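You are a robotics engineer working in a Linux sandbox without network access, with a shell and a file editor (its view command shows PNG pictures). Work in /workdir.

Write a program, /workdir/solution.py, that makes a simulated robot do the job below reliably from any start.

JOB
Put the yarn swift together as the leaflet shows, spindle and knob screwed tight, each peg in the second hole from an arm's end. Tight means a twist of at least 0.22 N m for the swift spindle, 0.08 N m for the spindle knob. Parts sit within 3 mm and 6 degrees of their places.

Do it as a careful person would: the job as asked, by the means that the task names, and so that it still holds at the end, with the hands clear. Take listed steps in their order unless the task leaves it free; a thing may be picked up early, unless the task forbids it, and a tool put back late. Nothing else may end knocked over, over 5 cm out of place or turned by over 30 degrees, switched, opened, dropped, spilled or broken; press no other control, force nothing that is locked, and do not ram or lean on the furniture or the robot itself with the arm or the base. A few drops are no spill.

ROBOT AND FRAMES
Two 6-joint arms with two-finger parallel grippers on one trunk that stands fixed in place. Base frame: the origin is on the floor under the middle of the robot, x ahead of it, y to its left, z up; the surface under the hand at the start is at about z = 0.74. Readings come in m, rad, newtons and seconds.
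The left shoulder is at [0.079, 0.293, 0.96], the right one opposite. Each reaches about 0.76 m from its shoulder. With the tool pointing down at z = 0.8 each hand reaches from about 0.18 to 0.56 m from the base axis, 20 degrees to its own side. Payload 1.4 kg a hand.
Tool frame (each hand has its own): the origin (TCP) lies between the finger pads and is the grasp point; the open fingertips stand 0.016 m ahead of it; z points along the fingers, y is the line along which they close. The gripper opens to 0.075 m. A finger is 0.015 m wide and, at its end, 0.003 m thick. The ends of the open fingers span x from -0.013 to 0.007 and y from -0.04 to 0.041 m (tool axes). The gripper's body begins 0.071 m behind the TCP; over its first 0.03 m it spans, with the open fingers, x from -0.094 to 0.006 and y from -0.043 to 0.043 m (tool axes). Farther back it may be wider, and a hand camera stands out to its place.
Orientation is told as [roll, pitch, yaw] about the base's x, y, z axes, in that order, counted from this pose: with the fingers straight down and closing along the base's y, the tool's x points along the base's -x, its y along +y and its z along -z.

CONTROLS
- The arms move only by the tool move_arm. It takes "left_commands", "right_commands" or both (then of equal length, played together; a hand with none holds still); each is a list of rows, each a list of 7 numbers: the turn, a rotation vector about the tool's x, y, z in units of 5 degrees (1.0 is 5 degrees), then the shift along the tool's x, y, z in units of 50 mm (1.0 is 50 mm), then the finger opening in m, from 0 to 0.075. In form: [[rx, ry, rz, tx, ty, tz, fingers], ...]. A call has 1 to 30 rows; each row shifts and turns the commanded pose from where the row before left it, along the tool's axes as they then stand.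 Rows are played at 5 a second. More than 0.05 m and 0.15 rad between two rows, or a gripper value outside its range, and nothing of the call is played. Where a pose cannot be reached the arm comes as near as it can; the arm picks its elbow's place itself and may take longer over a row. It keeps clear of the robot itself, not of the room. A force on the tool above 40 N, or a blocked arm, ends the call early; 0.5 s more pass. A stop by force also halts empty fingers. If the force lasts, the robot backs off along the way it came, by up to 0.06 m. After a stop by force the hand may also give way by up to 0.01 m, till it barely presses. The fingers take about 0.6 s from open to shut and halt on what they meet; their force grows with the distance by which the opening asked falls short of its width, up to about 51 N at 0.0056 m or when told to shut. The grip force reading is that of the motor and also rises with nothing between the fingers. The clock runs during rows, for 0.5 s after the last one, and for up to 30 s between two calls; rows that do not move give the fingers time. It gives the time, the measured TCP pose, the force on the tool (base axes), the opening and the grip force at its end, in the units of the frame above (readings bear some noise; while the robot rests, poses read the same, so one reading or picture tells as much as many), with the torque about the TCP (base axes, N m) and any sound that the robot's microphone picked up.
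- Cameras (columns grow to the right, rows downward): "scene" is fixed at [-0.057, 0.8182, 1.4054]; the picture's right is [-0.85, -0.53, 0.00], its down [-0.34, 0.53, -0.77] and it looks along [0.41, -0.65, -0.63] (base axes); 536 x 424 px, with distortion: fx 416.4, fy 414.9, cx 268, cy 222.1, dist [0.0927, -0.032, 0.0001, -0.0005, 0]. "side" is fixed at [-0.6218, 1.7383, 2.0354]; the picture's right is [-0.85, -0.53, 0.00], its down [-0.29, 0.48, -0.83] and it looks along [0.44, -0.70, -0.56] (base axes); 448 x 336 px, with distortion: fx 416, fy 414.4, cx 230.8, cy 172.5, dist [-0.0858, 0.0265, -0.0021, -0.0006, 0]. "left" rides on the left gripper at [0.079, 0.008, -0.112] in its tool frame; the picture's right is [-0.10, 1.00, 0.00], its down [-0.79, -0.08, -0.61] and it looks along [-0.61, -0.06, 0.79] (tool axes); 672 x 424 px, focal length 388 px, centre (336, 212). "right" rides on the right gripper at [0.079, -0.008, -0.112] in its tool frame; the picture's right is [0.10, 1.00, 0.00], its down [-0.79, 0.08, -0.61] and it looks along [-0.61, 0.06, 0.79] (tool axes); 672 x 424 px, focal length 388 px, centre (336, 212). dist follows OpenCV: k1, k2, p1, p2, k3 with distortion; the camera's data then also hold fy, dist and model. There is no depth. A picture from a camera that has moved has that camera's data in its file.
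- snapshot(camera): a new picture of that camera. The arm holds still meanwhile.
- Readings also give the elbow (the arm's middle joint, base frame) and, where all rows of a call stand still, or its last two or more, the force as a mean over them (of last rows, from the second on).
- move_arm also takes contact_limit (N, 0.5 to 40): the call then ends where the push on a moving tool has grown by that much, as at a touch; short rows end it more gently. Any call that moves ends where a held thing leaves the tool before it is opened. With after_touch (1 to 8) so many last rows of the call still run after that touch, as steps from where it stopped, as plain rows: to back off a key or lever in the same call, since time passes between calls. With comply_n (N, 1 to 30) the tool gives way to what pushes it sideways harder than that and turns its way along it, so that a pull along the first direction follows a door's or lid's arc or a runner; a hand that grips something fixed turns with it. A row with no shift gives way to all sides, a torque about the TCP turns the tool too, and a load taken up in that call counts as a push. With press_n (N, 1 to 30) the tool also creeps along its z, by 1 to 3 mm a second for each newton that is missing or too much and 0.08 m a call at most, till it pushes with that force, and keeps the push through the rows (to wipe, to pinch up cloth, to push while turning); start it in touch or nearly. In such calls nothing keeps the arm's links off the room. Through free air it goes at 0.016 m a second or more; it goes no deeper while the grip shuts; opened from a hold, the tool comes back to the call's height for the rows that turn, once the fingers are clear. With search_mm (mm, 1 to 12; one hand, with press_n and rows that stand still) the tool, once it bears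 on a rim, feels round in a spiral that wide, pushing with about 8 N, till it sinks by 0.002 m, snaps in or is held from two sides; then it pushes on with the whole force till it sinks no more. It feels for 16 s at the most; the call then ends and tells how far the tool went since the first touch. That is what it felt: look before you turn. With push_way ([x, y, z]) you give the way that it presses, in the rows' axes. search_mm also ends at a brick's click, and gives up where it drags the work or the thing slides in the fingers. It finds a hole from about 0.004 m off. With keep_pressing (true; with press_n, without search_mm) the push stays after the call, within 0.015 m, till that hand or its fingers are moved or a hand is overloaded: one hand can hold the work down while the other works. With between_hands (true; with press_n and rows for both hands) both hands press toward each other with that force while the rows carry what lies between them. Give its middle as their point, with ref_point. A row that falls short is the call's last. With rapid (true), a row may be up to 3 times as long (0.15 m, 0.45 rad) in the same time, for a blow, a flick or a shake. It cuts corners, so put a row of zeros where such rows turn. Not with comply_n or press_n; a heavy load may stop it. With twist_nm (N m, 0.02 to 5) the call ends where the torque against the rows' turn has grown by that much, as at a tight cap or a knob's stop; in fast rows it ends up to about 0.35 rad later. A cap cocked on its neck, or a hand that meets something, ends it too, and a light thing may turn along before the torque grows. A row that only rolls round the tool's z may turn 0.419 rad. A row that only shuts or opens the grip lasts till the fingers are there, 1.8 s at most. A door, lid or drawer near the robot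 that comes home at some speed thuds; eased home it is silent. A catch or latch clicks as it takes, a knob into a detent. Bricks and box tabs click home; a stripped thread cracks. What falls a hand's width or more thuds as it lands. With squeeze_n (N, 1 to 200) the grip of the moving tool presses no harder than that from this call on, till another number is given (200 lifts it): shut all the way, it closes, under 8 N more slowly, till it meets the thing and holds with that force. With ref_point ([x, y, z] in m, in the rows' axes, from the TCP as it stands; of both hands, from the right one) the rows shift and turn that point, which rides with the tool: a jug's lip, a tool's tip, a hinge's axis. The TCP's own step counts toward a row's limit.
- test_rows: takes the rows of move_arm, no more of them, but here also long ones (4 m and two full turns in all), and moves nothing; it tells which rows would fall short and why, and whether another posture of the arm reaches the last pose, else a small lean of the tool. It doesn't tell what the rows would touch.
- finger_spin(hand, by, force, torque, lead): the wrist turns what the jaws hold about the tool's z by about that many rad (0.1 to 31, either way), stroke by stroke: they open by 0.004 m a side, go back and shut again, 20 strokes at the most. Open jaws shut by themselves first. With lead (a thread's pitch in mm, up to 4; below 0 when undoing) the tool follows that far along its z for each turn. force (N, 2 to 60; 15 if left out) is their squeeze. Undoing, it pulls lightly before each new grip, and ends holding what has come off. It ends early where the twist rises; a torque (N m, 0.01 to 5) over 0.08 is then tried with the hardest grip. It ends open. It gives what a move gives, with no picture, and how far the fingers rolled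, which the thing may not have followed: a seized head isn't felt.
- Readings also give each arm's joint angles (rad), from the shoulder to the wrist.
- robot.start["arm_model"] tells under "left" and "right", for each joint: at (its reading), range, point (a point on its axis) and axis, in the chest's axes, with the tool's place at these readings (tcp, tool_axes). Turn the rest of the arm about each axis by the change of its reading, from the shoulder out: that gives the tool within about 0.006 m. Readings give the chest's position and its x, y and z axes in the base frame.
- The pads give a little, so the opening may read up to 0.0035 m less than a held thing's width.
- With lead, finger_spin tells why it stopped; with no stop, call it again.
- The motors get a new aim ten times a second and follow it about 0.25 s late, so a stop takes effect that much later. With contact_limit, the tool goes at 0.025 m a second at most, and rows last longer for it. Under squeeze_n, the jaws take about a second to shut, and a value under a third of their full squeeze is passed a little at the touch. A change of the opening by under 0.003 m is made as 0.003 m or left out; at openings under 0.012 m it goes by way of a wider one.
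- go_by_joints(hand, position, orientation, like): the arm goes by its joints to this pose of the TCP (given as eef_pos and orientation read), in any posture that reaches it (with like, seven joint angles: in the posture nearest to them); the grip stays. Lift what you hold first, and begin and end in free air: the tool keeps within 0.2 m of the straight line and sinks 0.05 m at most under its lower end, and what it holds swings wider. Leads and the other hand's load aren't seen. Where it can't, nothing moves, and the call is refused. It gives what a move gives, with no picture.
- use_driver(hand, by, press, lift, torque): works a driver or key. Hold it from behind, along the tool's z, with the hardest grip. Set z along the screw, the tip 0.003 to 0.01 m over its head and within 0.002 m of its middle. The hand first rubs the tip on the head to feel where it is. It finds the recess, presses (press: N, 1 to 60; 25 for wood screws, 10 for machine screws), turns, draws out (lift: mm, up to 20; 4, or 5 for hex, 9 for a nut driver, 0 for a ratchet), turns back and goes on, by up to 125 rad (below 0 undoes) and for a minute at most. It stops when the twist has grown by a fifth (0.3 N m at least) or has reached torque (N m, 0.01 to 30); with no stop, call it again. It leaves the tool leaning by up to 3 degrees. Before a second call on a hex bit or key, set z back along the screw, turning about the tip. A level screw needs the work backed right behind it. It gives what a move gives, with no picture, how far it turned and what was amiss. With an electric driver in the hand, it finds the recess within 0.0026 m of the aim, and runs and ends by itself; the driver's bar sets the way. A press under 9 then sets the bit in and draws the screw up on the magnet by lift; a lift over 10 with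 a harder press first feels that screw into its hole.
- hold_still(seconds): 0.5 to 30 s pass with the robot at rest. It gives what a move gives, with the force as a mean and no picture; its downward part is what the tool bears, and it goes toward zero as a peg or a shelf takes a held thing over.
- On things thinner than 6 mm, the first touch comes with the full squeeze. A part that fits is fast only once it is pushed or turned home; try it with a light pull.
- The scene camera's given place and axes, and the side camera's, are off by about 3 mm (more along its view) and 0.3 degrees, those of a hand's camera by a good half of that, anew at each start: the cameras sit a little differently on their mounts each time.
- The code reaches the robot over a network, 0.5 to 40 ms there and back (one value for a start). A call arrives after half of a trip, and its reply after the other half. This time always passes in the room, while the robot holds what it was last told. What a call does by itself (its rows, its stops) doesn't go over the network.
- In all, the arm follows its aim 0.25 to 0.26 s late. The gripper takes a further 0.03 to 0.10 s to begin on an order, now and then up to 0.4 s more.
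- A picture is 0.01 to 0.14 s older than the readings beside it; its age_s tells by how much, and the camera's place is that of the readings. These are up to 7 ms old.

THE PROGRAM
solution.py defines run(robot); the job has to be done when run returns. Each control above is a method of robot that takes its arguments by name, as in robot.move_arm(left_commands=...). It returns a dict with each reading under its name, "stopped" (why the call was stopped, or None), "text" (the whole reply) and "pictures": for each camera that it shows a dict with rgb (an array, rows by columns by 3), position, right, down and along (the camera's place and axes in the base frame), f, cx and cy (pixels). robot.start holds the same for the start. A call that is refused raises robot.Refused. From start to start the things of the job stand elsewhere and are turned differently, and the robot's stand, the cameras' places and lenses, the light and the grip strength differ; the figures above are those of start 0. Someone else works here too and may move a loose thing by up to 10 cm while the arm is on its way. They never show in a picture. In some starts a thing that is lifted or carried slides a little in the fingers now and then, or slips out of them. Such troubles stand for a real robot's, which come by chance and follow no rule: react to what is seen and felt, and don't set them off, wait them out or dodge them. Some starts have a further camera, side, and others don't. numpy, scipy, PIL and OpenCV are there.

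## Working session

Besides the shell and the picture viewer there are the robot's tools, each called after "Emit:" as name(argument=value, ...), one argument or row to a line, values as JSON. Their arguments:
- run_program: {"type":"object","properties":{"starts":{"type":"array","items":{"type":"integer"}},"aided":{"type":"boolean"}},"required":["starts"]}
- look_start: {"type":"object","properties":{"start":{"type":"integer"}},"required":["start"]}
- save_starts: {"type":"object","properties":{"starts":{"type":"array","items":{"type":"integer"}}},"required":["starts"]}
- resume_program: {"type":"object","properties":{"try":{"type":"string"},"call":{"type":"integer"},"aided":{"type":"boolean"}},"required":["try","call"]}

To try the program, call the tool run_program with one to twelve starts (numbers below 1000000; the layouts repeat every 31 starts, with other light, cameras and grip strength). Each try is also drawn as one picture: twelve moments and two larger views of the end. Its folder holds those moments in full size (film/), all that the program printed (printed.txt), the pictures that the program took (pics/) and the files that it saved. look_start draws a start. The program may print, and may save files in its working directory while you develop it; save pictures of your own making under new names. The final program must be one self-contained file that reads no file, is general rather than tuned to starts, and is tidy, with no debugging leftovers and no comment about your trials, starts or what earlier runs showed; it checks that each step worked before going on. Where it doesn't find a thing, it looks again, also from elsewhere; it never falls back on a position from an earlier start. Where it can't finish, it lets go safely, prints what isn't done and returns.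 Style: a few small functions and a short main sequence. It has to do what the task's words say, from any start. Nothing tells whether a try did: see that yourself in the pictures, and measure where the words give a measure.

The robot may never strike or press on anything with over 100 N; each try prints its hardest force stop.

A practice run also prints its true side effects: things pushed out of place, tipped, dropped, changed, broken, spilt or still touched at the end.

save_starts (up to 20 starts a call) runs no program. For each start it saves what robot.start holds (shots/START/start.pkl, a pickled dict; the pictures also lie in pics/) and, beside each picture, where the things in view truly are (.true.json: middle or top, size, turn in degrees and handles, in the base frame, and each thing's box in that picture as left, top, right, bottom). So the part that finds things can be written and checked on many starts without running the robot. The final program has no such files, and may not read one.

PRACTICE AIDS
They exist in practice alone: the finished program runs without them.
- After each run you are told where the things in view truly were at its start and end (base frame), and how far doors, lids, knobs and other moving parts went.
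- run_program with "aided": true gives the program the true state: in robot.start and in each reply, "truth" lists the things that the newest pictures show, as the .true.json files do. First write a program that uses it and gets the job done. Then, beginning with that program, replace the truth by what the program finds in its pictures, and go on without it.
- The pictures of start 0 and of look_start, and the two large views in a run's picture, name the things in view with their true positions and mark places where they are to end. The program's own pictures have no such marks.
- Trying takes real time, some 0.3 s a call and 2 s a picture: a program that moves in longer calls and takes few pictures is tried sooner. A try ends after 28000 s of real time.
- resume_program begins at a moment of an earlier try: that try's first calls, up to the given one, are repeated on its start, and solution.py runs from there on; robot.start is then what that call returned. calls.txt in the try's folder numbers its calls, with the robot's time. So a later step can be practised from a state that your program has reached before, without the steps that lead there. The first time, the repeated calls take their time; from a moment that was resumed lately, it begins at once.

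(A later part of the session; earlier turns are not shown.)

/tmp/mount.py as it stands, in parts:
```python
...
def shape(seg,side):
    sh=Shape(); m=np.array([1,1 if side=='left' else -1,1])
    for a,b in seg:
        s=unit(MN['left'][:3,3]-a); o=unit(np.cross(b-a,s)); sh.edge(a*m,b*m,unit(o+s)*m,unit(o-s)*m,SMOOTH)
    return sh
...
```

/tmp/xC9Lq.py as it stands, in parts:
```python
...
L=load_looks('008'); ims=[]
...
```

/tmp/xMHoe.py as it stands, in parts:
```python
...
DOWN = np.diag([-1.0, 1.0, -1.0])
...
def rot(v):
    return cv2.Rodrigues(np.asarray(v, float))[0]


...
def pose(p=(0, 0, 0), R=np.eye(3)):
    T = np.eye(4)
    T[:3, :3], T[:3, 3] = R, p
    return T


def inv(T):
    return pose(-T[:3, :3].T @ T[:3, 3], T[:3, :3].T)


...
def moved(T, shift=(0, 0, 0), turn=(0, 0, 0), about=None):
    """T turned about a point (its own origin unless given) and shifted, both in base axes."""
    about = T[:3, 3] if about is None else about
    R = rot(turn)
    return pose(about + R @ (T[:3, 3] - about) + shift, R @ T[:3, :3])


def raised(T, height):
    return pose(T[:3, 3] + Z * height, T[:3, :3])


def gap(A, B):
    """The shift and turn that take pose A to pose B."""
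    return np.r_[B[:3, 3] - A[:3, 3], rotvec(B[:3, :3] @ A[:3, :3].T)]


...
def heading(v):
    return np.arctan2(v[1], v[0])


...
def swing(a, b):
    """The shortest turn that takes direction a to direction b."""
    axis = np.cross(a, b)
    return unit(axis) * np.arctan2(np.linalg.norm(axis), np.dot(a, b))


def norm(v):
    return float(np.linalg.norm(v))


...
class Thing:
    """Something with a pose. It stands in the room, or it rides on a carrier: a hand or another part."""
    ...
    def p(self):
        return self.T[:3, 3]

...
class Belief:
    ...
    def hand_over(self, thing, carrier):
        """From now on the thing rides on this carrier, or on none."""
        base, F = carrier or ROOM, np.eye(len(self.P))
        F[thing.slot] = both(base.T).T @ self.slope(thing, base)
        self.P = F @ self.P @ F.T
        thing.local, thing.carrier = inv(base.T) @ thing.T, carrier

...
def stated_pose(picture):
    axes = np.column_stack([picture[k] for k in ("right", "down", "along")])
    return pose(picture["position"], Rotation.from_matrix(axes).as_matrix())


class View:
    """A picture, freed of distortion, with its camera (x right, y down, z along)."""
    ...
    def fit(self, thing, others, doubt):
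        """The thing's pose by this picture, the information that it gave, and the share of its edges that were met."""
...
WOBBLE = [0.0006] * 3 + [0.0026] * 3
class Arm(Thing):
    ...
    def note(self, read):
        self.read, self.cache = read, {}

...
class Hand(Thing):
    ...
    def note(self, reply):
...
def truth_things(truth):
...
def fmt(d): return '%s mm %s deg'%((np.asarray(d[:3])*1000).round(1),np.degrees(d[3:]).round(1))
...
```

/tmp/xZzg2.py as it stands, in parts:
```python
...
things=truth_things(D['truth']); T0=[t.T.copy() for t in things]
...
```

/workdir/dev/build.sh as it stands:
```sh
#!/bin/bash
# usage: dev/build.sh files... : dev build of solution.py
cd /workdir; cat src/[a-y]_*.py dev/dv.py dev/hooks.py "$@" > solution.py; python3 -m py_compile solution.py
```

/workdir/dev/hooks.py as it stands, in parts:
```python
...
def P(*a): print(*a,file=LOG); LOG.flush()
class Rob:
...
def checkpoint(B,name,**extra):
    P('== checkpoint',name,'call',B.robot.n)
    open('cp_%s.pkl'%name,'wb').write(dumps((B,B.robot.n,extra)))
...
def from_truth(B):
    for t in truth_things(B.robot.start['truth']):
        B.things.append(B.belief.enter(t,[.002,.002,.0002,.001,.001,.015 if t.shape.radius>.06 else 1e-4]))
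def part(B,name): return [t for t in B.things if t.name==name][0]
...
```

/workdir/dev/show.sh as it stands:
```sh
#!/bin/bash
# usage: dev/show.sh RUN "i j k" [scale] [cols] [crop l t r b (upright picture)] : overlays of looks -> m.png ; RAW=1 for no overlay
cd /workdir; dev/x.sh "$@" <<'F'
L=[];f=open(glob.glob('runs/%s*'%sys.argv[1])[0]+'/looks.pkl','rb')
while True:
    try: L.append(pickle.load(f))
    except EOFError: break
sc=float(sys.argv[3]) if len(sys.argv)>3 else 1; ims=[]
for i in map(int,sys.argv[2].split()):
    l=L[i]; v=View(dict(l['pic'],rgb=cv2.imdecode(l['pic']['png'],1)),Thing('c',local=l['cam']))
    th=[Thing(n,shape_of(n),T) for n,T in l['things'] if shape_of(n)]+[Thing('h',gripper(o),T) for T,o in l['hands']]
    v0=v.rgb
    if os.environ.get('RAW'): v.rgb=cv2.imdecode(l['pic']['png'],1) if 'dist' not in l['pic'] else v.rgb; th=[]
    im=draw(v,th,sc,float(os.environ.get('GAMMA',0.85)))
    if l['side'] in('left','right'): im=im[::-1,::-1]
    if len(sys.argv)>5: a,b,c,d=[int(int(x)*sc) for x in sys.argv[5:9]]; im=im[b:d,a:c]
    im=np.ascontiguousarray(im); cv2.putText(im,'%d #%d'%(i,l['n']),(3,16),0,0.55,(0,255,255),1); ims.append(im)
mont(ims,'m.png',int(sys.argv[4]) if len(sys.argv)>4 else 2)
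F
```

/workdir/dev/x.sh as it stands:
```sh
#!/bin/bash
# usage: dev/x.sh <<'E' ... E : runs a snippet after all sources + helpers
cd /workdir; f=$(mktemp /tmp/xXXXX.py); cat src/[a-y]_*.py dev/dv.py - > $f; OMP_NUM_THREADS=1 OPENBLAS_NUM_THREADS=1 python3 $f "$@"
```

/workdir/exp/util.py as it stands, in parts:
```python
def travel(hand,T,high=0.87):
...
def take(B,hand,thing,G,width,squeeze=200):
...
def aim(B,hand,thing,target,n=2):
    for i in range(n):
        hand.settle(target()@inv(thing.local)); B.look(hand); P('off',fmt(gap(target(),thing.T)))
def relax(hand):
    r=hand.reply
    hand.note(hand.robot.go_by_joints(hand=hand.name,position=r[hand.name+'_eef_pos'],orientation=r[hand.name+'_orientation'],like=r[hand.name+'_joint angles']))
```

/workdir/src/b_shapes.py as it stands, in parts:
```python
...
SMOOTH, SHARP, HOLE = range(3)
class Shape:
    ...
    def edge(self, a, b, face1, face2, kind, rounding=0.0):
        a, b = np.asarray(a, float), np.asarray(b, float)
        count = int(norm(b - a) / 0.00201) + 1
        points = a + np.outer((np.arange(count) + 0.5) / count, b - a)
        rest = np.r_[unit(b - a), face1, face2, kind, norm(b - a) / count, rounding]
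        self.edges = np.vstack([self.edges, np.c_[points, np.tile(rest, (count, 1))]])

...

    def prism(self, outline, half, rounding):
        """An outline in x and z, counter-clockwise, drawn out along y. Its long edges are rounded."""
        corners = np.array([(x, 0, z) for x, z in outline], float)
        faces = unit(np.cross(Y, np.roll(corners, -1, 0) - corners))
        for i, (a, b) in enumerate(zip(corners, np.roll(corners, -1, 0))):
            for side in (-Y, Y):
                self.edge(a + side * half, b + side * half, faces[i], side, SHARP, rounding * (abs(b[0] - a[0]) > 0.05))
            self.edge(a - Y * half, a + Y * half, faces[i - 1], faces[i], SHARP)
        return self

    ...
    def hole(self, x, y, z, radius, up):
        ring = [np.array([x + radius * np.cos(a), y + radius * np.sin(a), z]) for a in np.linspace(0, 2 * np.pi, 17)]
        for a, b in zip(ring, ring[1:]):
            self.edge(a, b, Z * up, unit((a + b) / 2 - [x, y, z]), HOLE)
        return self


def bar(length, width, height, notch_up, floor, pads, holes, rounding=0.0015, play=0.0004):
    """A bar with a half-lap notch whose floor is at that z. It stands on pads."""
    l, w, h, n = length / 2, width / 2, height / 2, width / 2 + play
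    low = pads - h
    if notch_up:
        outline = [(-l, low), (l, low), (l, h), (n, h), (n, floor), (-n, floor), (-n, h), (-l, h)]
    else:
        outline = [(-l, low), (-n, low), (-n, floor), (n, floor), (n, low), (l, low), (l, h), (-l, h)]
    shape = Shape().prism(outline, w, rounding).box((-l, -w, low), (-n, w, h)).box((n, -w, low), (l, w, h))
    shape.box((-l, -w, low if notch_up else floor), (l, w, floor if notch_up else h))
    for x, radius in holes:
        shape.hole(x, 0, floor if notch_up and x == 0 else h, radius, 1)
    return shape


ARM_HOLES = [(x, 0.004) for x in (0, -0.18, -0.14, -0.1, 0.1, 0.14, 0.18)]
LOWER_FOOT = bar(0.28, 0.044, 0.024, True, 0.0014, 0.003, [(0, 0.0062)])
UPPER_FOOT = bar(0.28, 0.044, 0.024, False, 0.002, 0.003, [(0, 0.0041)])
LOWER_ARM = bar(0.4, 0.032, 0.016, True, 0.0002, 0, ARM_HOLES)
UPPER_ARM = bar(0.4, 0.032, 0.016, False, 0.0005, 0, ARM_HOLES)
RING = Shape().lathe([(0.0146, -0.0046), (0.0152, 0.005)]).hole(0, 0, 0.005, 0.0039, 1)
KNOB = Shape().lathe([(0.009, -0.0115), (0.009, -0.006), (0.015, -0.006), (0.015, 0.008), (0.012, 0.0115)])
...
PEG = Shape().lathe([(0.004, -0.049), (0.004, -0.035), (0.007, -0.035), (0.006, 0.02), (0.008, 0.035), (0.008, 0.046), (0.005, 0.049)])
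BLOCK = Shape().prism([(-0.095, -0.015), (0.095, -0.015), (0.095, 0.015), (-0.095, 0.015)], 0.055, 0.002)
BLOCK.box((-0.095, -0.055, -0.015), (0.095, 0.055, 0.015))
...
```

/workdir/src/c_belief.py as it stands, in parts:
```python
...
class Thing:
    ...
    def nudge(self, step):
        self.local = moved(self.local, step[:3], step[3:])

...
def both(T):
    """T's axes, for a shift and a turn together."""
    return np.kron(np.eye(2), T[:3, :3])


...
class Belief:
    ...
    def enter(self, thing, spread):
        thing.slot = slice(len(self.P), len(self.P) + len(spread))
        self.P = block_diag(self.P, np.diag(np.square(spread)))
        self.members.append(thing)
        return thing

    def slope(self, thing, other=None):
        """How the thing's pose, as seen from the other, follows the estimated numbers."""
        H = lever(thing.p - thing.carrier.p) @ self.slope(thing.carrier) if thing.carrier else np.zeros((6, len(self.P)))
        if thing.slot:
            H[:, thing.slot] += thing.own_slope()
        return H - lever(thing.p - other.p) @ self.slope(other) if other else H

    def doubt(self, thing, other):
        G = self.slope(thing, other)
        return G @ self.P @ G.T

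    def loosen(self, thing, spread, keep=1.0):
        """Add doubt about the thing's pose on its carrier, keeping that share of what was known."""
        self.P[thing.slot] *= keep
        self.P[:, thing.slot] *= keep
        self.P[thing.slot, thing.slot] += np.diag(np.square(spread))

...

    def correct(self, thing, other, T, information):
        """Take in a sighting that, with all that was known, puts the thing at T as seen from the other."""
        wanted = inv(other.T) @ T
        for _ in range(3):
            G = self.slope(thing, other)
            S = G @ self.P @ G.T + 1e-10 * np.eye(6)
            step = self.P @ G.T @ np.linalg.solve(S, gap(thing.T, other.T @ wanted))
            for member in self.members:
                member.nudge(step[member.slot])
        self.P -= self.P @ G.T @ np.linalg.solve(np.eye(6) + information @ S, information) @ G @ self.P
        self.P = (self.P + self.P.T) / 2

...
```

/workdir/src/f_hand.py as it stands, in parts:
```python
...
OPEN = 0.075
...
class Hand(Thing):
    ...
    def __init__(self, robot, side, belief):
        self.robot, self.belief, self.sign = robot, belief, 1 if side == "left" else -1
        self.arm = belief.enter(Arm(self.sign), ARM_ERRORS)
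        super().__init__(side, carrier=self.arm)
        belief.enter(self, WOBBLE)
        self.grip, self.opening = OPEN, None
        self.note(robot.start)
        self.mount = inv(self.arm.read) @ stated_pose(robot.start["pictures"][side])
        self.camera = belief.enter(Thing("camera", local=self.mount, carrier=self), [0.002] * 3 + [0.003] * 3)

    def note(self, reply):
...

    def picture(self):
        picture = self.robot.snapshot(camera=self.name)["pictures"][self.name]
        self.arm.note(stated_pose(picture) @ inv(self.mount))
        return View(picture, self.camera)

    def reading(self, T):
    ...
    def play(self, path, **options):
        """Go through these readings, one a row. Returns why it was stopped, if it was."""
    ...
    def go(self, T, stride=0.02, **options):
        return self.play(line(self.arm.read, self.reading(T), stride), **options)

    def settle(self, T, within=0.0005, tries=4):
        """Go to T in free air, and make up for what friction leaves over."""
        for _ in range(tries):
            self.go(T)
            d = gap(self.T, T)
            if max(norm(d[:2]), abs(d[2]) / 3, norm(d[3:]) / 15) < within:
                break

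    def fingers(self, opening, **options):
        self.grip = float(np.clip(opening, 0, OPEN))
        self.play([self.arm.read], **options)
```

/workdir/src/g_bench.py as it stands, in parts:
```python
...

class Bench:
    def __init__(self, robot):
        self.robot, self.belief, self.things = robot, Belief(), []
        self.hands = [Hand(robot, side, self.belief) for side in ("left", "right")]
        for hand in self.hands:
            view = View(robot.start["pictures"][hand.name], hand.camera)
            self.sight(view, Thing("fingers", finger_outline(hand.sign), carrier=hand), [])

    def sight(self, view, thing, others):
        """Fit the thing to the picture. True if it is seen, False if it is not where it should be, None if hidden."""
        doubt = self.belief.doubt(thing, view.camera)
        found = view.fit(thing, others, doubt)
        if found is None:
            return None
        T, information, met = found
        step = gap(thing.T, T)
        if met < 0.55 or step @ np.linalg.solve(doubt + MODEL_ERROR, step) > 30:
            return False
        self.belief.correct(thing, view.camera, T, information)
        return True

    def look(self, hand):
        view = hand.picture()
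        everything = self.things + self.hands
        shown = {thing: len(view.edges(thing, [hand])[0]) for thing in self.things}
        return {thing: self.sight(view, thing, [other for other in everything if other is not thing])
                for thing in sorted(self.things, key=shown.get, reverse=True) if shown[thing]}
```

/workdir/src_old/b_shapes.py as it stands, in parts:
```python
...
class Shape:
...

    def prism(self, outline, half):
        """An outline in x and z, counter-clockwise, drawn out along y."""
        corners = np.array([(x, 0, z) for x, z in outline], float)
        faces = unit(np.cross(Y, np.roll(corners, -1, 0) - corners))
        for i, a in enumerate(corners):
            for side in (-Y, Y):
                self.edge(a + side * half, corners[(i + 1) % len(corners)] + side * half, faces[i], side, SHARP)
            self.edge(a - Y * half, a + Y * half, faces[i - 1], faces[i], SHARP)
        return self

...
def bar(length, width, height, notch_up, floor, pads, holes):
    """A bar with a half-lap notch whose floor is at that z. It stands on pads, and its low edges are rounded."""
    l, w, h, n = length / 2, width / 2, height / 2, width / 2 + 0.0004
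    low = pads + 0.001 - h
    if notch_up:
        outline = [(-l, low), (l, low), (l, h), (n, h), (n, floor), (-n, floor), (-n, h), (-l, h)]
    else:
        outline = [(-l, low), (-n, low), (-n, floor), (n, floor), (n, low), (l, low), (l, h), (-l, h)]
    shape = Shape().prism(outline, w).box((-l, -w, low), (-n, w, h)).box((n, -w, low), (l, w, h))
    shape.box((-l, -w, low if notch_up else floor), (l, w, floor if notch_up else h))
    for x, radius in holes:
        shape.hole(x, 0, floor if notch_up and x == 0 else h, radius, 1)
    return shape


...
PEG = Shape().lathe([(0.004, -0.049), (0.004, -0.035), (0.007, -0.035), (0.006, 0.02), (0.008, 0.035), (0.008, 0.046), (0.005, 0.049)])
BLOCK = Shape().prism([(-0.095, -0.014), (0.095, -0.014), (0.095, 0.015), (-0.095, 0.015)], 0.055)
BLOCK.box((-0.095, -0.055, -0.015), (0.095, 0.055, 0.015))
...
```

```bash
cd /workdir && python3 - <<'E'
s=open('src/b_shapes.py').read()
s=s.replace('''    def prism(self, outline, half, rounding):
        """An outline in x and z, counter-clockwise, drawn out along y. Its long edges are rounded."""''','''    def prism(self, outline, half):
        """An outline in x and z, counter-clockwise, drawn out along y. Its long edges and its corners are rounded."""''')
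s=s.replace('''            for side in (-Y, Y):
                self.edge(a + side * half, b + side * half, faces[i], side, SHARP, rounding * (abs(b[0] - a[0]) > 0.05))
''','''            rounding = 0.0007 if abs(b[0] - a[0]) > 0.05 else 0.0017 if abs(a[0]) > 0.05 else 0
            for side in (-Y, Y):
                self.edge(a + side * half, b + side * half, faces[i], side, SHARP, rounding)
''')
s=s.replace(", rounding=0.0015, play=0.0004):","):").replace("width / 2 + play","width / 2 + 0.00035").replace("low = pads - h","low = pads + 0.001 - h").replace("prism(outline, w, rounding)","prism(outline, w)").replace("], 0.055, 0.002)","], 0.055)")
s=s.replace("0.0014, 0.003, [(0, 0.0062)]","0.0015, 0.003, [(0, 0.00675)]").replace("0.002, 0.003, [(0, 0.0041)]","0.0015, 0.003, [(0, 0.00435)]").replace("True, 0.0002, 0","True, 0, 0").replace("False, 0.0005, 0","False, 0, 0")
s=s.replace("[(-0.095, -0.015), (0.095, -0.015), (0.095, 0.015)","[(-0.095, -0.014), (0.095, -0.014), (0.095, 0.015)").replace("(0.0146, -0.0046), (0.0152, 0.005)]).hole(0, 0, 0.005, 0.0039","(0.0147, -0.005), (0.0152, 0.005)]).hole(0, 0, 0.005, 0.004")
open('src/b_shapes.py','w').write(s)

s=open('src/c_belief.py').read()
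a=s.index("    def correct(")
s=s[:a]+'''    def surprise(self, thing, other, T, information):
        """How unlikely it is that the thing is found at T: the square of that many standard deviations."""
        step = gap(thing.T, T)
        return step @ np.linalg.solve(np.eye(6) + information @ self.doubt(thing, other), information @ step)

    def observe(self, thing, other, T, information):
        """Take in that the thing is at T, as seen from the other."""
        S = self.doubt(thing, other)
        step = S @ np.linalg.solve(np.eye(6) + information @ S, information @ gap(thing.T, T))
        wanted = inv(other.T) @ moved(thing.T, step[:3], step[3:])
        for _ in range(3):
            G = self.slope(thing, other)
            S = G @ self.P @ G.T + 1e-10 * np.eye(6)
            step = self.P @ G.T @ np.linalg.solve(S, gap(thing.T, other.T @ wanted))
            for member in self.members:
                member.nudge(step[member.slot])
        self.P -= self.P @ G.T @ np.linalg.solve(np.eye(6) + information @ S, information) @ G @ self.P
        self.P = (self.P + self.P.T) / 2

    def pin(self, thing, other, local, spread):
        """Take in that the thing has this pose on the other, within a spread along the other's axes."""
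        self.observe(thing, other, other.T @ local, both(other.T) @ np.diag(1 / np.square(spread)) @ both(other.T).T)

'''
open('src/c_belief.py','w').write(s)
s=open('src/g_bench.py').read()
a=s.index("        doubt = self.belief.doubt(thing, view.camera)"); b=s.index("    def look(")
s=s[:a]+'''        found = view.fit(thing, others, 2 * self.belief.doubt(thing, view.camera) + LEEWAY)
        if found is None:
            return None
        T, information, met = found
        if met < 0.6:
            return False
        for _ in range(6):
            if self.belief.surprise(thing, view.camera, T, information) < 12:
                self.belief.observe(thing, view.camera, T, information)
                return True
            self.belief.loosen(view.camera.carrier, WOBBLE)
            if thing.slot:
                self.belief.loosen(thing, [0.0005] * 3 + [0.003] * 3)
        return False

'''+s[b:]
s=s.replace("class Bench:","LEEWAY = np.diag(np.square([0.0015] * 3 + [0.008] * 3))\n\n\nclass Bench:")
open('src/g_bench.py','w').write(s)
E
cat > dev/replay.py <<'E'
def replay(run,start,verbose=True,upto=99):
    S=pickle.load(open('/workdir/shots/%d/start.pkl'%start,'rb'))
E
dev/x.sh <<'E'
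D=pickle.load(open('runs/005_start0/data.pkl','rb'))
class R: start=D['start']
r=R(); B=Bench(r); rng=np.random.default_rng(0)
for h in B.hands: print(fmt(gap(h.mount,h.camera.local)))
TT=truth_things(D['truth'])
for t in truth_things(D['truth']):
    B.things.append(B.belief.enter(t,[.001,.001,.0002,.001,.001,.01 if t.shape.radius>.06 else 1e-4]))
B.hands[1].note(dict(D['start'],right_eef_pos=[.25,-.5,.97]))
sp=B.belief.surprise; ss=[]
def sur(*a): x=sp(*a); ss.append(round(x)); return x
B.belief.surprise=sur
for l in D['log']:
    h=B.hands[l['side']=='right']; h.note(l['read']); r.snapshot=lambda camera: dict(pictures={camera:l['pic']}); ss.clear()
    T0=h.T; t0=time.time(); s=B.look(h)
    print(l['side'][0],l['tag'][:4],fmt(gap(T0,h.T)),'wob',fmt(gap(np.eye(4),h.local)),ss,' '.join(t.name[0]+t.name.split()[-1][:2]+{True:'+',False:'!',None:'.'}[v] for t,v in s.items() if v is False))
for t,u in zip(B.things,TT): print(t.name,fmt(gap(u.T,t.T)))
for h in B.hands: print(h.arm.local*1000)
E
```

```text
[-1.2  1.3 -0.3] mm [ 0.1 -0.1 -0.1] deg
[ 2.3  1.  -1.8] mm [ 0.1  0.  -0.1] deg
l rand [-4.1  5.7  0.6] mm [-0.1  1.   1.5] deg wob [-0.  0. -0.] mm [ 0.  0. -0.] deg [1, 1] 
l rand [ 2.1 -4.8 -1.6] mm [1.  0.5 0.2] deg wob [-0.1  0.3  0.7] mm [-0.3  0.2 -0.1] deg [5, 20, 10, 0, 2, 0] 
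l rand [ 4.   3.1 -0.4] mm [ 0.7 -0.2  0.1] deg wob [-0. -0. -0.] mm [-0.  -0.1  0. ] deg [2, 2, 3, 2] 
l rand [ 1.6 -5.3 -1.8] mm [-0.2  0.2 -0. ] deg wob [ 1.7 -0.2  0.1] mm [ 0.   0.2 -0.1] deg [17, 14, 12, 11] 
l rand [-0.9  0.1 -0.4] mm [ 0.1 -0.4 -0.2] deg wob [ 0.2 -0.2  0.2] mm [ 0.1 -0.   0.1] deg [1, 3, 1, 0] 
l rand [-0.3  0.2 -1.4] mm [ 0.2  0.2 -0.3] deg wob [-0.1 -0.4  0.5] mm [-0.1 -0.   0.1] deg [2, 4, 1, 0] 
l rand [ 0.  -1.3 -0.4] mm [-0.1 -0.  -0.1] deg wob [ 0.6 -0.8  0.3] mm [0.1 0.1 0.1] deg [7, 1, 0, 1, 0] 
l rand [-0.5  0.3  0.2] mm [-0.   0.1 -0.1] deg wob [ 0.3 -0.3 -0.1] mm [0.  0.1 0. ] deg [2, 1] 
l rand [0.2 0.9 0.3] mm [ 0.1 -0.1  0.2] deg wob [0.  0.4 0.2] mm [-0.   0.1 -0.2] deg [4, 1, 0, 0] 
l rand [-1.5 -0.7 -1.2] mm [-0.   0.3 -0.2] deg wob [0.7 0.4 0.3] mm [-0.1  0.2  0.1] deg [6, 1, 3] 
l rand [ 0.4 -0.9 -1. ] mm [0.2 0.  0. ] deg wob [-0.4 -0.3  0.9] mm [-0.  0. -0.] deg [1, 1, 0, 1, 12, 2, 1, 0] 
l rand [ 0.6 -0.9 -0.8] mm [-0.1  0.  -0.3] deg wob [-0.4 -0.6  0.4] mm [ 0.  -0.   0.2] deg [3, 3, 1, 0] 
l rand [0.2 1.6 0.7] mm [ 0.2  0.1 -0.1] deg wob [-0.6  0.5 -0.3] mm [-0.1 -0.1  0. ] deg [5, 0] 
l rand [ 0.4 -1.5 -0.1] mm [ 0.1 -0.1 -0.2] deg wob [-0.4 -0.5  0.1] mm [-0.1 -0.   0. ] deg [1, 1, 1, 0, 2] 
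l rand [0.1 0.6 0.1] mm [0.4 0.  0. ] deg wob [-0.2  0.6 -0.1] mm [-0.2 -0.  -0.1] deg [6, 1, 1, 1, 1, 0] 
l rand [-1.3 -2.8  0.5] mm [ 0.  -0.1 -0.2] deg wob [-0.8 -0.8 -0.2] mm [-0. -0.  0.] deg [7, 3, 0, 1, 0, 0] 
l rand [-0.2 -1.  -0. ] mm [ 0.   0.1 -0.1] deg wob [-0.3 -0.3 -0.2] mm [ 0.  -0.   0.1] deg [1, 1] 
l rand [-0.3  1.8 -0.8] mm [0.2 0.2 0. ] deg wob [0.1 0.7 1. ] mm [-0.2 -0.  -0.1] deg [3, 10] 
l rand [-0.4  0.9  0.1] mm [ 0.2 -0.  -0.2] deg wob [ 0.  -0.3 -0.1] mm [ 0.1 -0.1  0.2] deg [4, 1, 1] 
l rand [-0.5  0.7  0.6] mm [ 0.1  0.1 -0. ] deg wob [ 0.1 -0.2 -0.2] mm [-0.  -0.1  0. ] deg [0, 1] 
l rand [ 0.6 -0.6 -0.6] mm [ 0.1 -0.1 -0.2] deg wob [-0.7 -0.2  0.1] mm [-0.  -0.1  0.1] deg [3, 1, 1, 0, 0] 
l rand [ 0.7 -0.6  0.6] mm [-0.1 -0.1  0.1] deg wob [-0.6  0.4 -0.3] mm [ 0.  -0.1 -0.1] deg [3, 1, 2, 3, 0] 
l lowe [-0.2  0.3  0. ] mm [ 0.1  0.  -0.1] deg wob [-0.1  0.4 -0. ] mm [-0.1 -0.  -0. ] deg [1, 0, 0, 0] ssp!
l lowe [-0.5  0.5  0.4] mm [ 0.2 -0.   0.1] deg wob [ 0.7  0.8 -0.6] mm [-0.1  0.  -0.1] deg [3, 0, 0, 8] ssp!
l lowe [-0.9 -0.5  0.2] mm [ 0.   0.  -0.3] deg wob [ 1.   0.2 -0.1] mm [-0.   0.1  0.2] deg [5, 0, 1] 
l lowe [-0.   1.2  0.3] mm [ 0.1 -0.1 -0. ] deg wob [ 0.2 -0.2 -0.3] mm [ 0. -0.  0.] deg [3, 0, 6] 
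l bear [-0.4 -1.  -0.3] mm [-0.1  0.1 -0.1] deg wob [ 0.5 -0.6  0.4] mm [0.1 0.1 0. ] deg [2, 2, 0, 0, 2, 0] 
l bear [ 1.  -0.8 -0.4] mm [ 0.2  0.1 -0.1] deg wob [-0.3 -0.6  0.3] mm [-0.1  0.   0. ] deg [5, 1, 2, 0, 1] 
l bear [-0.6  0.2  0.2] mm [ 0.1  0.  -0.3] deg wob [ 0.6 -0.4 -0.3] mm [-0.  -0.   0.2] deg [2, 2, 1, 1] 
l bear [ 0.2  2.  -0.5] mm [0.1 0.  0.1] deg wob [-0.7 -0.4  0.2] mm [-0.  -0.1 -0.1] deg [2, 1, 0, 10] 
l uppe [ 0.1 -0.5 -0.2] mm [ 0.   0.1 -0.2] deg wob [ 0.  -0.5 -0.2] mm [0.1 0.  0.1] deg [2, 1, 2] 
l uppe [ 0.  -0.4  0.1] mm [ 0.2 -0.1 -0.2] deg wob [ 0.2 -0.4 -0.3] mm [-0.   0.   0.1] deg [3, 3] 
l uppe [-0.7  0.8  0.1] mm [ 0.1  0.1 -0.1] deg wob [-0.1  0.2 -0.2] mm [-0.1 -0.   0.1] deg [0, 1] 
l uppe [-0.1  0.2  0.1] mm [ 0.1 -0.1 -0.2] deg wob [ 0.2 -0.3 -0.4] mm [-0.  -0.   0.1] deg [2] 
l arm [-0.8  0.6 -1.2] mm [ 0.2 -0.   0.2] deg wob [0.  0.6 0.5] mm [ 0.1  0.  -0.2] deg [6, 1] 
l arm [ 0.4  0.2 -0.6] mm [ 0.1 -0.1 -0.2] deg wob [-0.3  0.3 -0. ] mm [-0.  -0.1  0. ] deg [2, 1] 
l arm [-0.6  0.7 -1.1] mm [ 0.2  0.  -0. ] deg wob [-0.2  0.9  0.7] mm [-0.1 -0.  -0. ] deg [5, 0] 
l fing [ 0.9 -0.5 -0.6] mm [ 0.2 -0.1 -0.1] deg wob [-0.8 -0.1  0.6] mm [-0.1 -0.   0.1] deg [3, 2, 0] 
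l fing [-0.1 -0.1  0.3] mm [-0.   0.  -0.1] deg wob [-0.6 -0.2  0.3] mm [-0.   0.   0.1] deg [2, 7, 0] 
l fing [-0.   0.1  0.1] mm [ 0.   0.  -0.1] deg wob [-0.5 -0.1  0.2] mm [0.  0.  0.1] deg [2, 1, 0] 
l fing [0.  0.1 0.1] mm [ 0.1  0.  -0.1] deg wob [-0.5  0.1  0.2] mm [0.  0.  0.1] deg [2, 1, 0] 
l fing [0.1 0.1 0. ] mm [ 0.1  0.  -0.1] deg wob [-0.5  0.1  0.1] mm [0.  0.  0.1] deg [1, 1, 0] 
r rand [ 0.5  5.3 -1.5] mm [ 0.9 -1.7  6.9] deg wob [0. 0. 0.] mm [-0. -0. -0.] deg [3, 1, 2, 1, 1, 0, 0, 0, 1, 1] ppe!
r rand [-5.3  2.1  1.7] mm [ 0.3 -0.4  0.1] deg wob [-0.  0. -0.] mm [ 0. -0. -0.] deg [1, 1, 1, 0, 0, 1, 1, 0, 1, 0] 
r rand [-2.3  0.1  0.4] mm [ 0.   0.1 -0. ] deg wob [ 0.2  0.  -0.3] mm [-0.   0.1  0.1] deg [3, 1, 0, 1, 1, 0, 1, 1, 0] 
r rand [-0.5 -0.8 -0.1] mm [ 0.2  0.1 -0.2] deg wob [ 0.3 -0.1 -0.1] mm [-0.1 -0.1  0.2] deg [2, 1, 1, 1, 0, 0, 1, 1] 
r rand [-0.7 -0.5  0.1] mm [0.  0.1 0.2] deg wob [ 0.4 -0.   0. ] mm [ 0.   0.1 -0.1] deg [3, 1, 2, 0, 1, 1, 1] 
r rand [-1.1  0.  -0.1] mm [-0.1 -0.1  0.3] deg wob [ 0.3 -0.   0.2] mm [-0.  -0.  -0.2] deg [2, 3, 1, 0, 1, 1, 0] 
r rand [-0.8  1.2  0. ] mm [0.1 0.1 0.2] deg wob [ 0.5  0.5 -0.2] mm [-0.1  0.1 -0.1] deg [5, 0, 1, 0, 1, 0, 1, 0] 
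r rand [-0.6 -1.   0.1] mm [-0.1  0.1  0. ] deg wob [ 0.4  0.1 -0.2] mm [ 0.   0.  -0.1] deg [1, 0, 0, 0, 1, 0, 0, 0] 
r rand [-0.2 -0.6  0.2] mm [-0.  -0.   0.1] deg wob [ 0.4  0.3 -0.1] mm [-0.  -0.  -0.1] deg [1, 0, 0, 0, 1, 1, 0, 2, 0] 
r rand [ 0.1 -1.3  0.2] mm [-0.1 -0.1 -0.2] deg wob [ 0.4 -0.3 -0.1] mm [0.  0.1 0.1] deg [5, 2, 1, 1, 1, 0, 0, 0, 0] ppe!
r rand [ 0.3 -1.2 -1.3] mm [-0.1 -0.  -0.1] deg wob [-0.1 -0.   1.1] mm [ 0.  -0.1  0. ] deg [2, 0, 1, 0, 0, 15, 3, 1, 3] 
r rand [-0.5  0.8 -0.6] mm [-0.1  0.   0.1] deg wob [-0.2  0.7  0.6] mm [ 0.1  0.1 -0.1] deg [2, 1, 0, 1, 1, 0, 0, 1, 2, 0] 
r rand [ 0.9 -0.7 -1.3] mm [ 0.1 -0.2  0.3] deg wob [-0.2  0.7  0.3] mm [ 0.  -0.1 -0.2] deg [6, 2, 1, 1, 1, 2] 
r rand [-0.  -0.9  0.4] mm [ 0.  -0.1 -0. ] deg wob [-0.3  0.2 -0. ] mm [-0.1 -0.1  0. ] deg [1, 1] 
r rand [ 0.  -0.4 -0. ] mm [-0.  -0.  -0.1] deg wob [ 0.5 -0.5  0.1] mm [0.  0.1 0.2] deg [3, 0, 2, 1, 1, 0, 1, 0, 0] 
r rand [ 0.4 -0.8  0.1] mm [ 0.1 -0.1 -0.1] deg wob [ 0.2 -0.7  0. ] mm [-0.  -0.   0.1] deg [0, 3, 1, 0, 0, 5, 1, 0, 0, 0, 0, 0] 
r pegs [-0.5  0.1 -0. ] mm [ 0.  -0.   0.2] deg wob [0.2 0.3 0. ] mm [-0.1  0.  -0.1] deg [2, 1, 1, 0, 0, 0] ppe!
r pegs [-0.  -1.1  0.4] mm [-0.  -0.1 -0. ] deg wob [-0.  -0.5  0. ] mm [-0.1  0.   0.1] deg [2, 2, 0, 2, 0, 0] ppe!
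r pegs [-0.  -0.3  0.8] mm [-0.  -0.1  0. ] deg wob [-0.4 -0.4 -0.1] mm [-0.1 -0.1  0. ] deg [3, 1, 1, 0, 0, 1, 0] ppe!
lower foot [ 0.3 -0.4 -0.7] mm [ 0.1 -0.  -0.4] deg
upper foot [-0.2 -0.  -0.5] mm [ 0.3 -0.3  0.1] deg
ring [-0.1  0.3  0.2] mm [ 0.  0. -0.] deg
lower arm [-0.5 -0.1  0. ] mm [ 0.   0.  -0.2] deg
upper arm [ 0.3 -0.  -0.1] mm [-0.  0.  0.] deg
peg [-0.  -0.1  0.8] mm [-0.  0. -0.] deg
peg [-0.1 -0.1  0.1] mm [-0.  0. -0.] deg
peg [-0.2  0.1  0.1] mm [-0.  0.  0.] deg
peg [ 0.6 -0.1  0.2] mm [ 0.  0. -0.] deg
spindle [-0.4  0.6  0. ] mm [ 0. -0.  0.] deg
knob [ 0.2  0.6 -0.1] mm [-0. -0.  0.] deg
block [ 0.4 -0.2 -0.3] mm [ 0.  -0.  -0.3] deg
[  9.42   0.18  16.7   14.97  34.03  37.82 -27.2    1.91 -50.26  36.32   8.02  -0.68  -3.44  -2.5  -19.35   0.66  -0.08  -2.63]
[  -5.75   -3.56    7.15  -38.67   -3.7  -122.79  -16.08   -0.59  -44.32  -15.42   -7.31    6.08    1.43   -2.     -7.61    0.96    0.62    0.69]
```

```bash
cd /workdir && python3 - <<'E'
s=open('src/f_hand.py').read()
s=s.replace('''        self.mount = inv(self.arm.read) @ stated_pose(robot.start["pictures"][side])
        self.camera = belief.enter(Thing("camera", local=self.mount, carrier=self), [0.002] * 3 + [0.003] * 3)
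''','''        mount = inv(self.arm.read) @ stated_pose(robot.start["pictures"][side])
        self.camera = belief.enter(Thing("camera", local=mount, carrier=self), [0.002] * 3 + [0.003] * 3)
''')
s=s.replace('''    def picture(self):
        picture = self.robot.snapshot(camera=self.name)["pictures"][self.name]
        self.arm.note(stated_pose(picture) @ inv(self.mount))
        return View(picture, self.camera)
''','''    def picture(self):
        return View(self.robot.snapshot(camera=self.name)["pictures"][self.name], self.camera)
''')
s=s.replace("within=0.0005, tries=4","within=0.0007, tries=5")
open('src/f_hand.py','w').write(s)
E
cat >> exp/util.py <<'E'
def let_go(B,hand,thing,carrier,opening=OPEN):
    hand.fingers(opening); B.belief.hand_over(thing,carrier); B.belief.loosen(thing,[.0007]*3+[.005]*3)
def shaken(B,t,k=1): B.belief.loosen(t,np.array([.001,.001,0,0,0,.01])*k)
def spin(hand,**kw):
    hand.note(hand.robot.finger_spin(hand=hand.name,**kw)); hand.grip=hand.opening
def vs(B,*names):
    for u in truth_things(B.robot.truth or []):
        if u.name in names:
            t=min([t for t in B.things if t.name==u.name],key=lambda t:norm(t.p-u.p)); P('    truth',u.name,u.p.round(3).tolist(),'yaw %.0f'%np.degrees(heading(u.T[:3,0])),'est-true',((t.p-u.p)*1000).round(1))
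E
cat > exp/e2.py <<'E'
def run(robot):
    B=Bench(Rob(robot)); from_truth(B); L,R=B.hands
    B.look(L)
    lf,uf,sp=part(B,'lower foot'),part(B,'upper foot'),part(B,'spindle')
    travel(L,pose([0.36,0.23,0.88],rot(Z*1.2)@DOWN)); B.look(L)
    G=pose([0.04,0,0.008],rot(Z*np.pi)@DOWN)
    take(B,L,uf,G,0.044)
    L.go(raised(L.T,0.05))
    seat=pose(R=rot(-Z*np.pi/2))
    travel(L,raised(lf.T@seat,0.035)@inv(uf.local)); B.look(L)
    aim(B,L,uf,lambda:moved(lf.T@seat,[0.002,0.001,0.015]),1); vs(B,'lower foot','upper foot')
    checkpoint(B,'hover')
    L.play([L.arm.read]*3,press_n=10,search_mm=4); shaken(B,lf); B.look(L); P('off',fmt(gap(lf.T@seat,uf.T))); vs(B,'lower foot','upper foot')
    relax(L); let_go(B,L,uf,lf)
    L.go(raised(L.T,0.06)); B.look(L); P('off',fmt(gap(lf.T@seat,uf.T))); vs(B,'lower foot','upper foot')
    checkpoint(B,'feet')
    G=inv(sp.T)@pose(sp.p-Z*0.005,rot(Z*0.0)@DOWN)
    travel(L,moved(sp.T@G,[-.03,.02,.09],Y*-0.3),0.9); B.look(L)
    take(B,L,sp,G,0.034)
    L.go(raised(L.T,0.05)); B.look(L)
    def over(h):
        T=pose(lf.p+Z*(0.012+0.045+h),rot(Z*0.4)@DOWN@sp.local[:3,:3]); return moved(T,turn=swing(T[:3,2],Z))
    travel(L,over(0.03)@inv(sp.local),0.89); B.look(L)
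    aim(B,L,sp,lambda:over(0.004)); vs(B,'lower foot','spindle')
    checkpoint(B,'spindle')
    L.play([L.arm.read]*3,press_n=8,search_mm=3); shaken(B,lf); B.look(L); P('off',fmt(gap(over(0),sp.T))); vs(B,'lower foot','spindle')
    checkpoint(B,'spindle_in')
    spin(L,by=12,force=20,torque=0.3,lead=1.25); B.belief.loosen(sp,[.003]*3+[.02]*3); shaken(B,lf,3); B.look(L); vs(B,'lower foot','spindle')
E
dev/build.sh exp/util.py exp/e2.py
```

```text
(no output)
```

Emit:
run_program(
  starts=[17],
  aided=true,
)

```text
start 17: the program crashed; ended at 54 s after 28 calls; force stops 0; side effects: none; picture: runs/009_start17/film.png
truly, at the start (base frame, m): lower swift foot middle [0.332, 0.231, 0.752], turned -1.0 degrees; upper swift foot middle [0.481, 0.509, 0.752], turned 179.0 degrees; bearing ring middle [0.566, 0.32, 0.745], turned 154.0 degrees; swift arm middle [0.225, 0.497, 0.748], turned -99.0 degrees; swift arm middle [0.241, -0.016, 0.748], turned -76.0 degrees; yarn peg middle [0.383, -0.028, 0.805], turned -117.0 degrees; yarn peg middle [0.433, -0.054, 0.805], turned -117.0 degrees; yarn peg middle [0.358, -0.077, 0.805], turned -117.0 degrees; yarn peg middle [0.408, -0.103, 0.805], turned -117.0 degrees; swift spindle middle [0.465, 0.009, 0.795], turned -117.0 degrees; spindle knob middle [0.554, 0.142, 0.751], turned -9.0 degrees; red t-shirt middle [0.395, -0.619, 0.742], its own corners (two of the hem, then the upper outer ends) [[0.178, -0.487, 0.742], [0.204, -0.787, 0.743], [0.516, -0.84, 0.743], [0.476, -0.381, 0.743]], the middle of its top edge [0.574, -0.604, 0.742], 100% lying open; peg block middle [0.415, -0.027, 0.755], turned -117.0 degrees; leaflet middle [0.734, 0.23, 0.873], turned -90.0 degrees
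truly, at the end (base frame, m): lower swift foot middle [0.333, 0.231, 0.752], turned -1.0 degrees; upper swift foot middle [0.335, 0.23, 0.763], turned -90.0 degrees; bearing ring middle [0.566, 0.32, 0.745], turned 154.0 degrees; swift arm middle [0.225, 0.497, 0.748], turned -99.0 degrees; swift arm middle [0.241, -0.016, 0.748], turned -76.0 degrees; yarn peg middle [0.383, -0.028, 0.805], turned -117.0 degrees; yarn peg middle [0.433, -0.054, 0.805], turned -117.0 degrees; yarn peg middle [0.358, -0.077, 0.805], turned -117.0 degrees; yarn peg middle [0.408, -0.103, 0.805], turned -117.0 degrees; swift spindle middle [0.465, 0.009, 0.795], turned -117.0 degrees; spindle knob middle [0.554, 0.142, 0.751], turned -9.0 degrees; peg block middle [0.415, -0.027, 0.755], turned -117.0 degrees; red t-shirt middle [0.395, -0.619, 0.742], its own corners (two of the hem, then the upper outer ends) [[0.178, -0.487, 0.742], [0.204, -0.787, 0.743], [0.516, -0.84, 0.743], [0.476, -0.381, 0.743]], the middle of its top edge [0.574, -0.604, 0.742], 100% lying open; leaflet middle [0.734, 0.23, 0.873], turned -90.0 degrees
Traceback (most recent call last):
  File "solution.py", line 839, in run
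    take(B,L,sp,G,0.034)
    ~~~~^^^^^^^^^^^^^^^^
  File "solution.py", line 798, in take
    travel(hand,raised(thing.T@G,0.05)); B.look(hand)
    ~~~~~~^^^^^^^^^^^^^^^^^^^^^^^^^^^^^
  File "solution.py", line 789, in travel
    a,b=ok(a),ok(b); assert slack(inverse(sg,Bq))>0.01,inverse(sg,Bq)
                            ^^^^^^^^^^^^^^^^^^^^^^^^^^
AssertionError: [0.58  nan  nan  nan 1.57 0.58]
```

```bash
cd /workdir; cat $(ls -d runs/*/ | tail -1)log.txt | sed 's/left_mean force[^|]*| right_mean force: [^]]*]//' | cut -c1-420
```

```text
 look 0 left Lfoot(7.1,5.5,-3.4|2.1) Ufoot(-2.1,0.6,3.8|0.9) block(-0.7,-0.3,1.0|0.2) spindle(-0.2,0.3,-0.1|0.0) ring(-0.2,0.6,-0.0|0.0) peg(-0.1,0.1,-0.0|0.0) knob(-0.7,0.2,-0.0|0.0) peg.
   #2 5.3s l 19r  [0.3634, 0.2292, 0.8808] F [0.0, 0.4, 0.3] M [-0.02, 0.01, -0.01] g 0.0750 0 
 look 1 left Lfoot(-2.0,-1.2,-0.4|0.2) Larm(-0.2,0.4,-0.2|0.1) knob(0.6,0.2,0.2|0.0) Ufoot(-0.1,-0.3,-0.7|0.2)
   #4 11.5s l 27r  [0.4437, 0.5123, 0.8157] F [-0.1, -0.2, 0.8] M [-0.03, 0.0, 0.02] g 0.0750 0 
 look 2 left Ufoot(-1.8,3.9,-1.8|0.2) ring(-0.4,0.2,-1.5|0.4)
   #6 13.0s l 3r  [0.4402, 0.5131, 0.7714] F [-3.1, -2.2, 0.8] M [0.02, -0.04, 0.0] g 0.0750 0 
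 look 3 left Ufoot(-0.6,-1.8,0.4|0.2)
   #8 13.8s l 1r  [0.4392, 0.5139, 0.7607] F [2.9, 0.4, -0.5] M [-0.06, 0.01, -0.02] g 0.0750 0 
 look 4 left Ufoot(0.6,0.5,0.2|0.1)
   #10 15.3s l 1r {'squeeze_n': 200} [0.4386, 0.5139, 0.7595] F [2.2, 0.2, 1.8] M [-0.09, 0.14, 0.01] g 0.0438 54 
held [-1.6 -0.  -1.6] mm [ 0. -0.  0.] deg
 look 5 left Ufoot(0.6,0.1,0.0|0.1) ring(0.1,0.1,-0.2|0.0)
held [-2.2  0.1 -1.6] mm [-0.  0. -0.] deg
   #12 16.6s l 3r  [0.4353, 0.5116, 0.7997] F [0.1, 0.1, -2.1] M [0.0, 0.1, -0.02] g 0.0438 54 
   #13 23.2s l 30r  [0.3474, 0.2003, 0.8742] F [1.7, 0.0, -1.5] M [-0.06, 0.07, -0.02] g 0.0438 54 
   #14 24.9s l 6r  [0.3352, 0.1872, 0.7967] F [0.4, 0.0, -1.1] M [-0.08, 0.0, -0.01] g 0.0438 53 
 look 6 left Lfoot(-1.3,-0.6,1.5|0.2) Ufoot(-0.0,0.1,-0.0|0.0) Larm(0.1,-0.0,-0.3|0.0) ring(-0.4,0.4,0.3|0.1) Uarm(0.2,0.5,-0.0|0.2)
   #16 26.2s l 2r  [0.3353, 0.1879, 0.7733] F [0.7, 0.4, -2.7] M [-0.09, 0.02, 0.01] g 0.0438 54 
   #17 26.9s l 1r  [0.3335, 0.1867, 0.772] F [-0.7, 1.4, -0.4] M [0.02, -0.03, -0.02] g 0.0438 54 
   #18 27.6s l 1r  [0.3339, 0.1871, 0.773] F [-0.7, 0.8, -2.7] M [-0.05, -0.02, 0.0] g 0.0438 54 
   #19 28.4s l 1r  [0.3339, 0.1862, 0.7722] F [0.2, 0.4, -0.5] M [-0.07, -0.01, 0.01] g 0.0438 54 
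 look 7 left Lfoot(-0.2,-0.3,0.1|0.1) Larm(-0.0,-0.0,-0.4|0.1) Ufoot(-0.1,-0.9,-1.9|0.1) ring(-0.3,0.4,0.2|0.1) Uarm(-0.7,0.4,0.5|0.1)
off [-0.1 -1.1 -3.7] mm [0.2 0.  0. ] deg
    truth lower foot [0.332, 0.231, 0.752] yaw -1 est-true [ 0.2 -0.4  0.1]
    truth upper foot [0.335, 0.23, 0.763] yaw -91 est-true [-0.8  0.5  0.3]
== checkpoint hover call 20
   #21 46.0s l 3r {'press_n': 10, 'search_mm': 4} [0.3348, 0.1876, 0.7701] F [-0.3, 0.3, 6.2] M [0.08, -0.12, 0.03] g 0.0438 54  | the left tool went since the first touch: [0.0009, -0.0002, -0.0017]
 look 8 left Lfoot(-0.8,0.6,-0.3|0.2) Larm(0.1,0.1,-0.3|0.1) Ufoot! ring(-0.7,1.1,-0.3|0.1)
off [3.3 0.2 8.1] mm [-1.7 -2.7  0.8] deg
    truth lower foot [0.332, 0.231, 0.752] yaw -1 est-true [ 0.2 -0.4  0.1]
    truth upper foot [0.335, 0.23, 0.763] yaw -90 est-true [ 0.4  0.8 -2.8]
   #23 47.0s l go_by_joints {'position': [0.3348, 0.1876, 0.7701], 'orientation': [-0.08, 0.012, 1.583], 'like': [0.25, 0.344, 0.0, 2.379, 0.339, 1.581, 1.833]} [0.3353, 0.1866, 0.7706] F [-0.5, 0.2, 1.7] M [0.01, -0.08, 0.01] g 0.0438 54 
   #24 47.9s l 1r  [0.3353, 0.1872, 0.7707] F [-0.1, -0.2, 0.6] M [-0.05, 0.02, 0.02] g 0.0748 0 
   #25 49.2s l 4r  [0.3332, 0.1879, 0.8275] F [1.1, -0.9, -0.6] M [-0.01, -0.06, 0.02] g 0.0748 0 
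 look 9 left Lfoot(1.0,-0.0,0.2|0.1) Ufoot(-0.5,0.5,0.2|0.2) Uarm(0.2,-0.1,-0.0|0.0) ring(-0.2,0.4,0.0|0.1) Larm(-0.1,-0.1,-0.0|0.0)
off [3.1 0.2 8.9] mm [-1.7 -2.8  0.5] deg
    truth lower foot [0.333, 0.231, 0.752] yaw -1 est-true [-0.6 -0.4  0.1]
    truth upper foot [0.335, 0.23, 0.763] yaw -90 est-true [ 0.5  0.8 -2. ]
== checkpoint feet call 26
   #27 53.8s l 19r  [0.436, 0.0222, 0.8908] F [-0.6, 1.1, 0.1] M [0.03, 0.01, -0.02] g 0.0748 0 
 look 10 left spindle(1.4,-2.6,1.4|0.3) peg(0.8,-0.2,0.2|0.1) block(-0.0,-0.1,-0.1|0.1) knob(-0.0,0.1,0.1|0.0) peg! Lfoot(0.7,-0.4,-0.8|0.1) peg(-0.5,-0.2,0.0|0.0)
```

```bash
cd /workdir && ls -l --time-style=full-iso runs/009_start17/ runs/009_start17/pics runs/009_start17/film | awk '{print $7,$9}' | cut -c1-8,19- | grep -v json | tr '\n' ';'; nproc; uptime; dev/show.sh 009 "6 7 8 9" 1.3 2
```

```text
 ; ;00:00:00 calls.txt;07:27:46 cp_feet.pkl;07:25:37 cp_hover.pkl;07:28:16 film;00:00:00 film.png;07:28:02 log.txt;07:28:02 looks.pkl;07:28:01 pics;07:28:02 printed.txt;07:23:15 solution.py; ; ; ;00:00:00 00_0s.png;00:00:00 01_5s.png;00:00:00 02_5s.png;00:00:00 03_11s.png;00:00:00 04_17s.png;00:00:00 05_23s.png;00:00:00 06_23s.png;00:00:00 07_28s.png;00:00:00 08_46s.png;00:00:00 09_54s.png;00:00:00 10_54s.png;00:00:00 11_54s.png; ; ; ;00:00:00 000_left.png;00:00:00 000_right.png;00:00:00 000_scene.png;00:00:00 000_side.png;00:00:00 001_left.png;00:00:00 004_left.png;00:00:00 007_left.png;00:00:00 009_left.png;00:00:00 011_left.png;00:00:00 013_left.png;00:00:00 019_left.png;00:00:00 025_left.png;00:00:00 028_left.png;00:00:00 032_left.png;00:00:00 035_left.png;2
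 07:28:31 up  1:16,  0 users,  load average: 0.04, 0.05, 0.04
```

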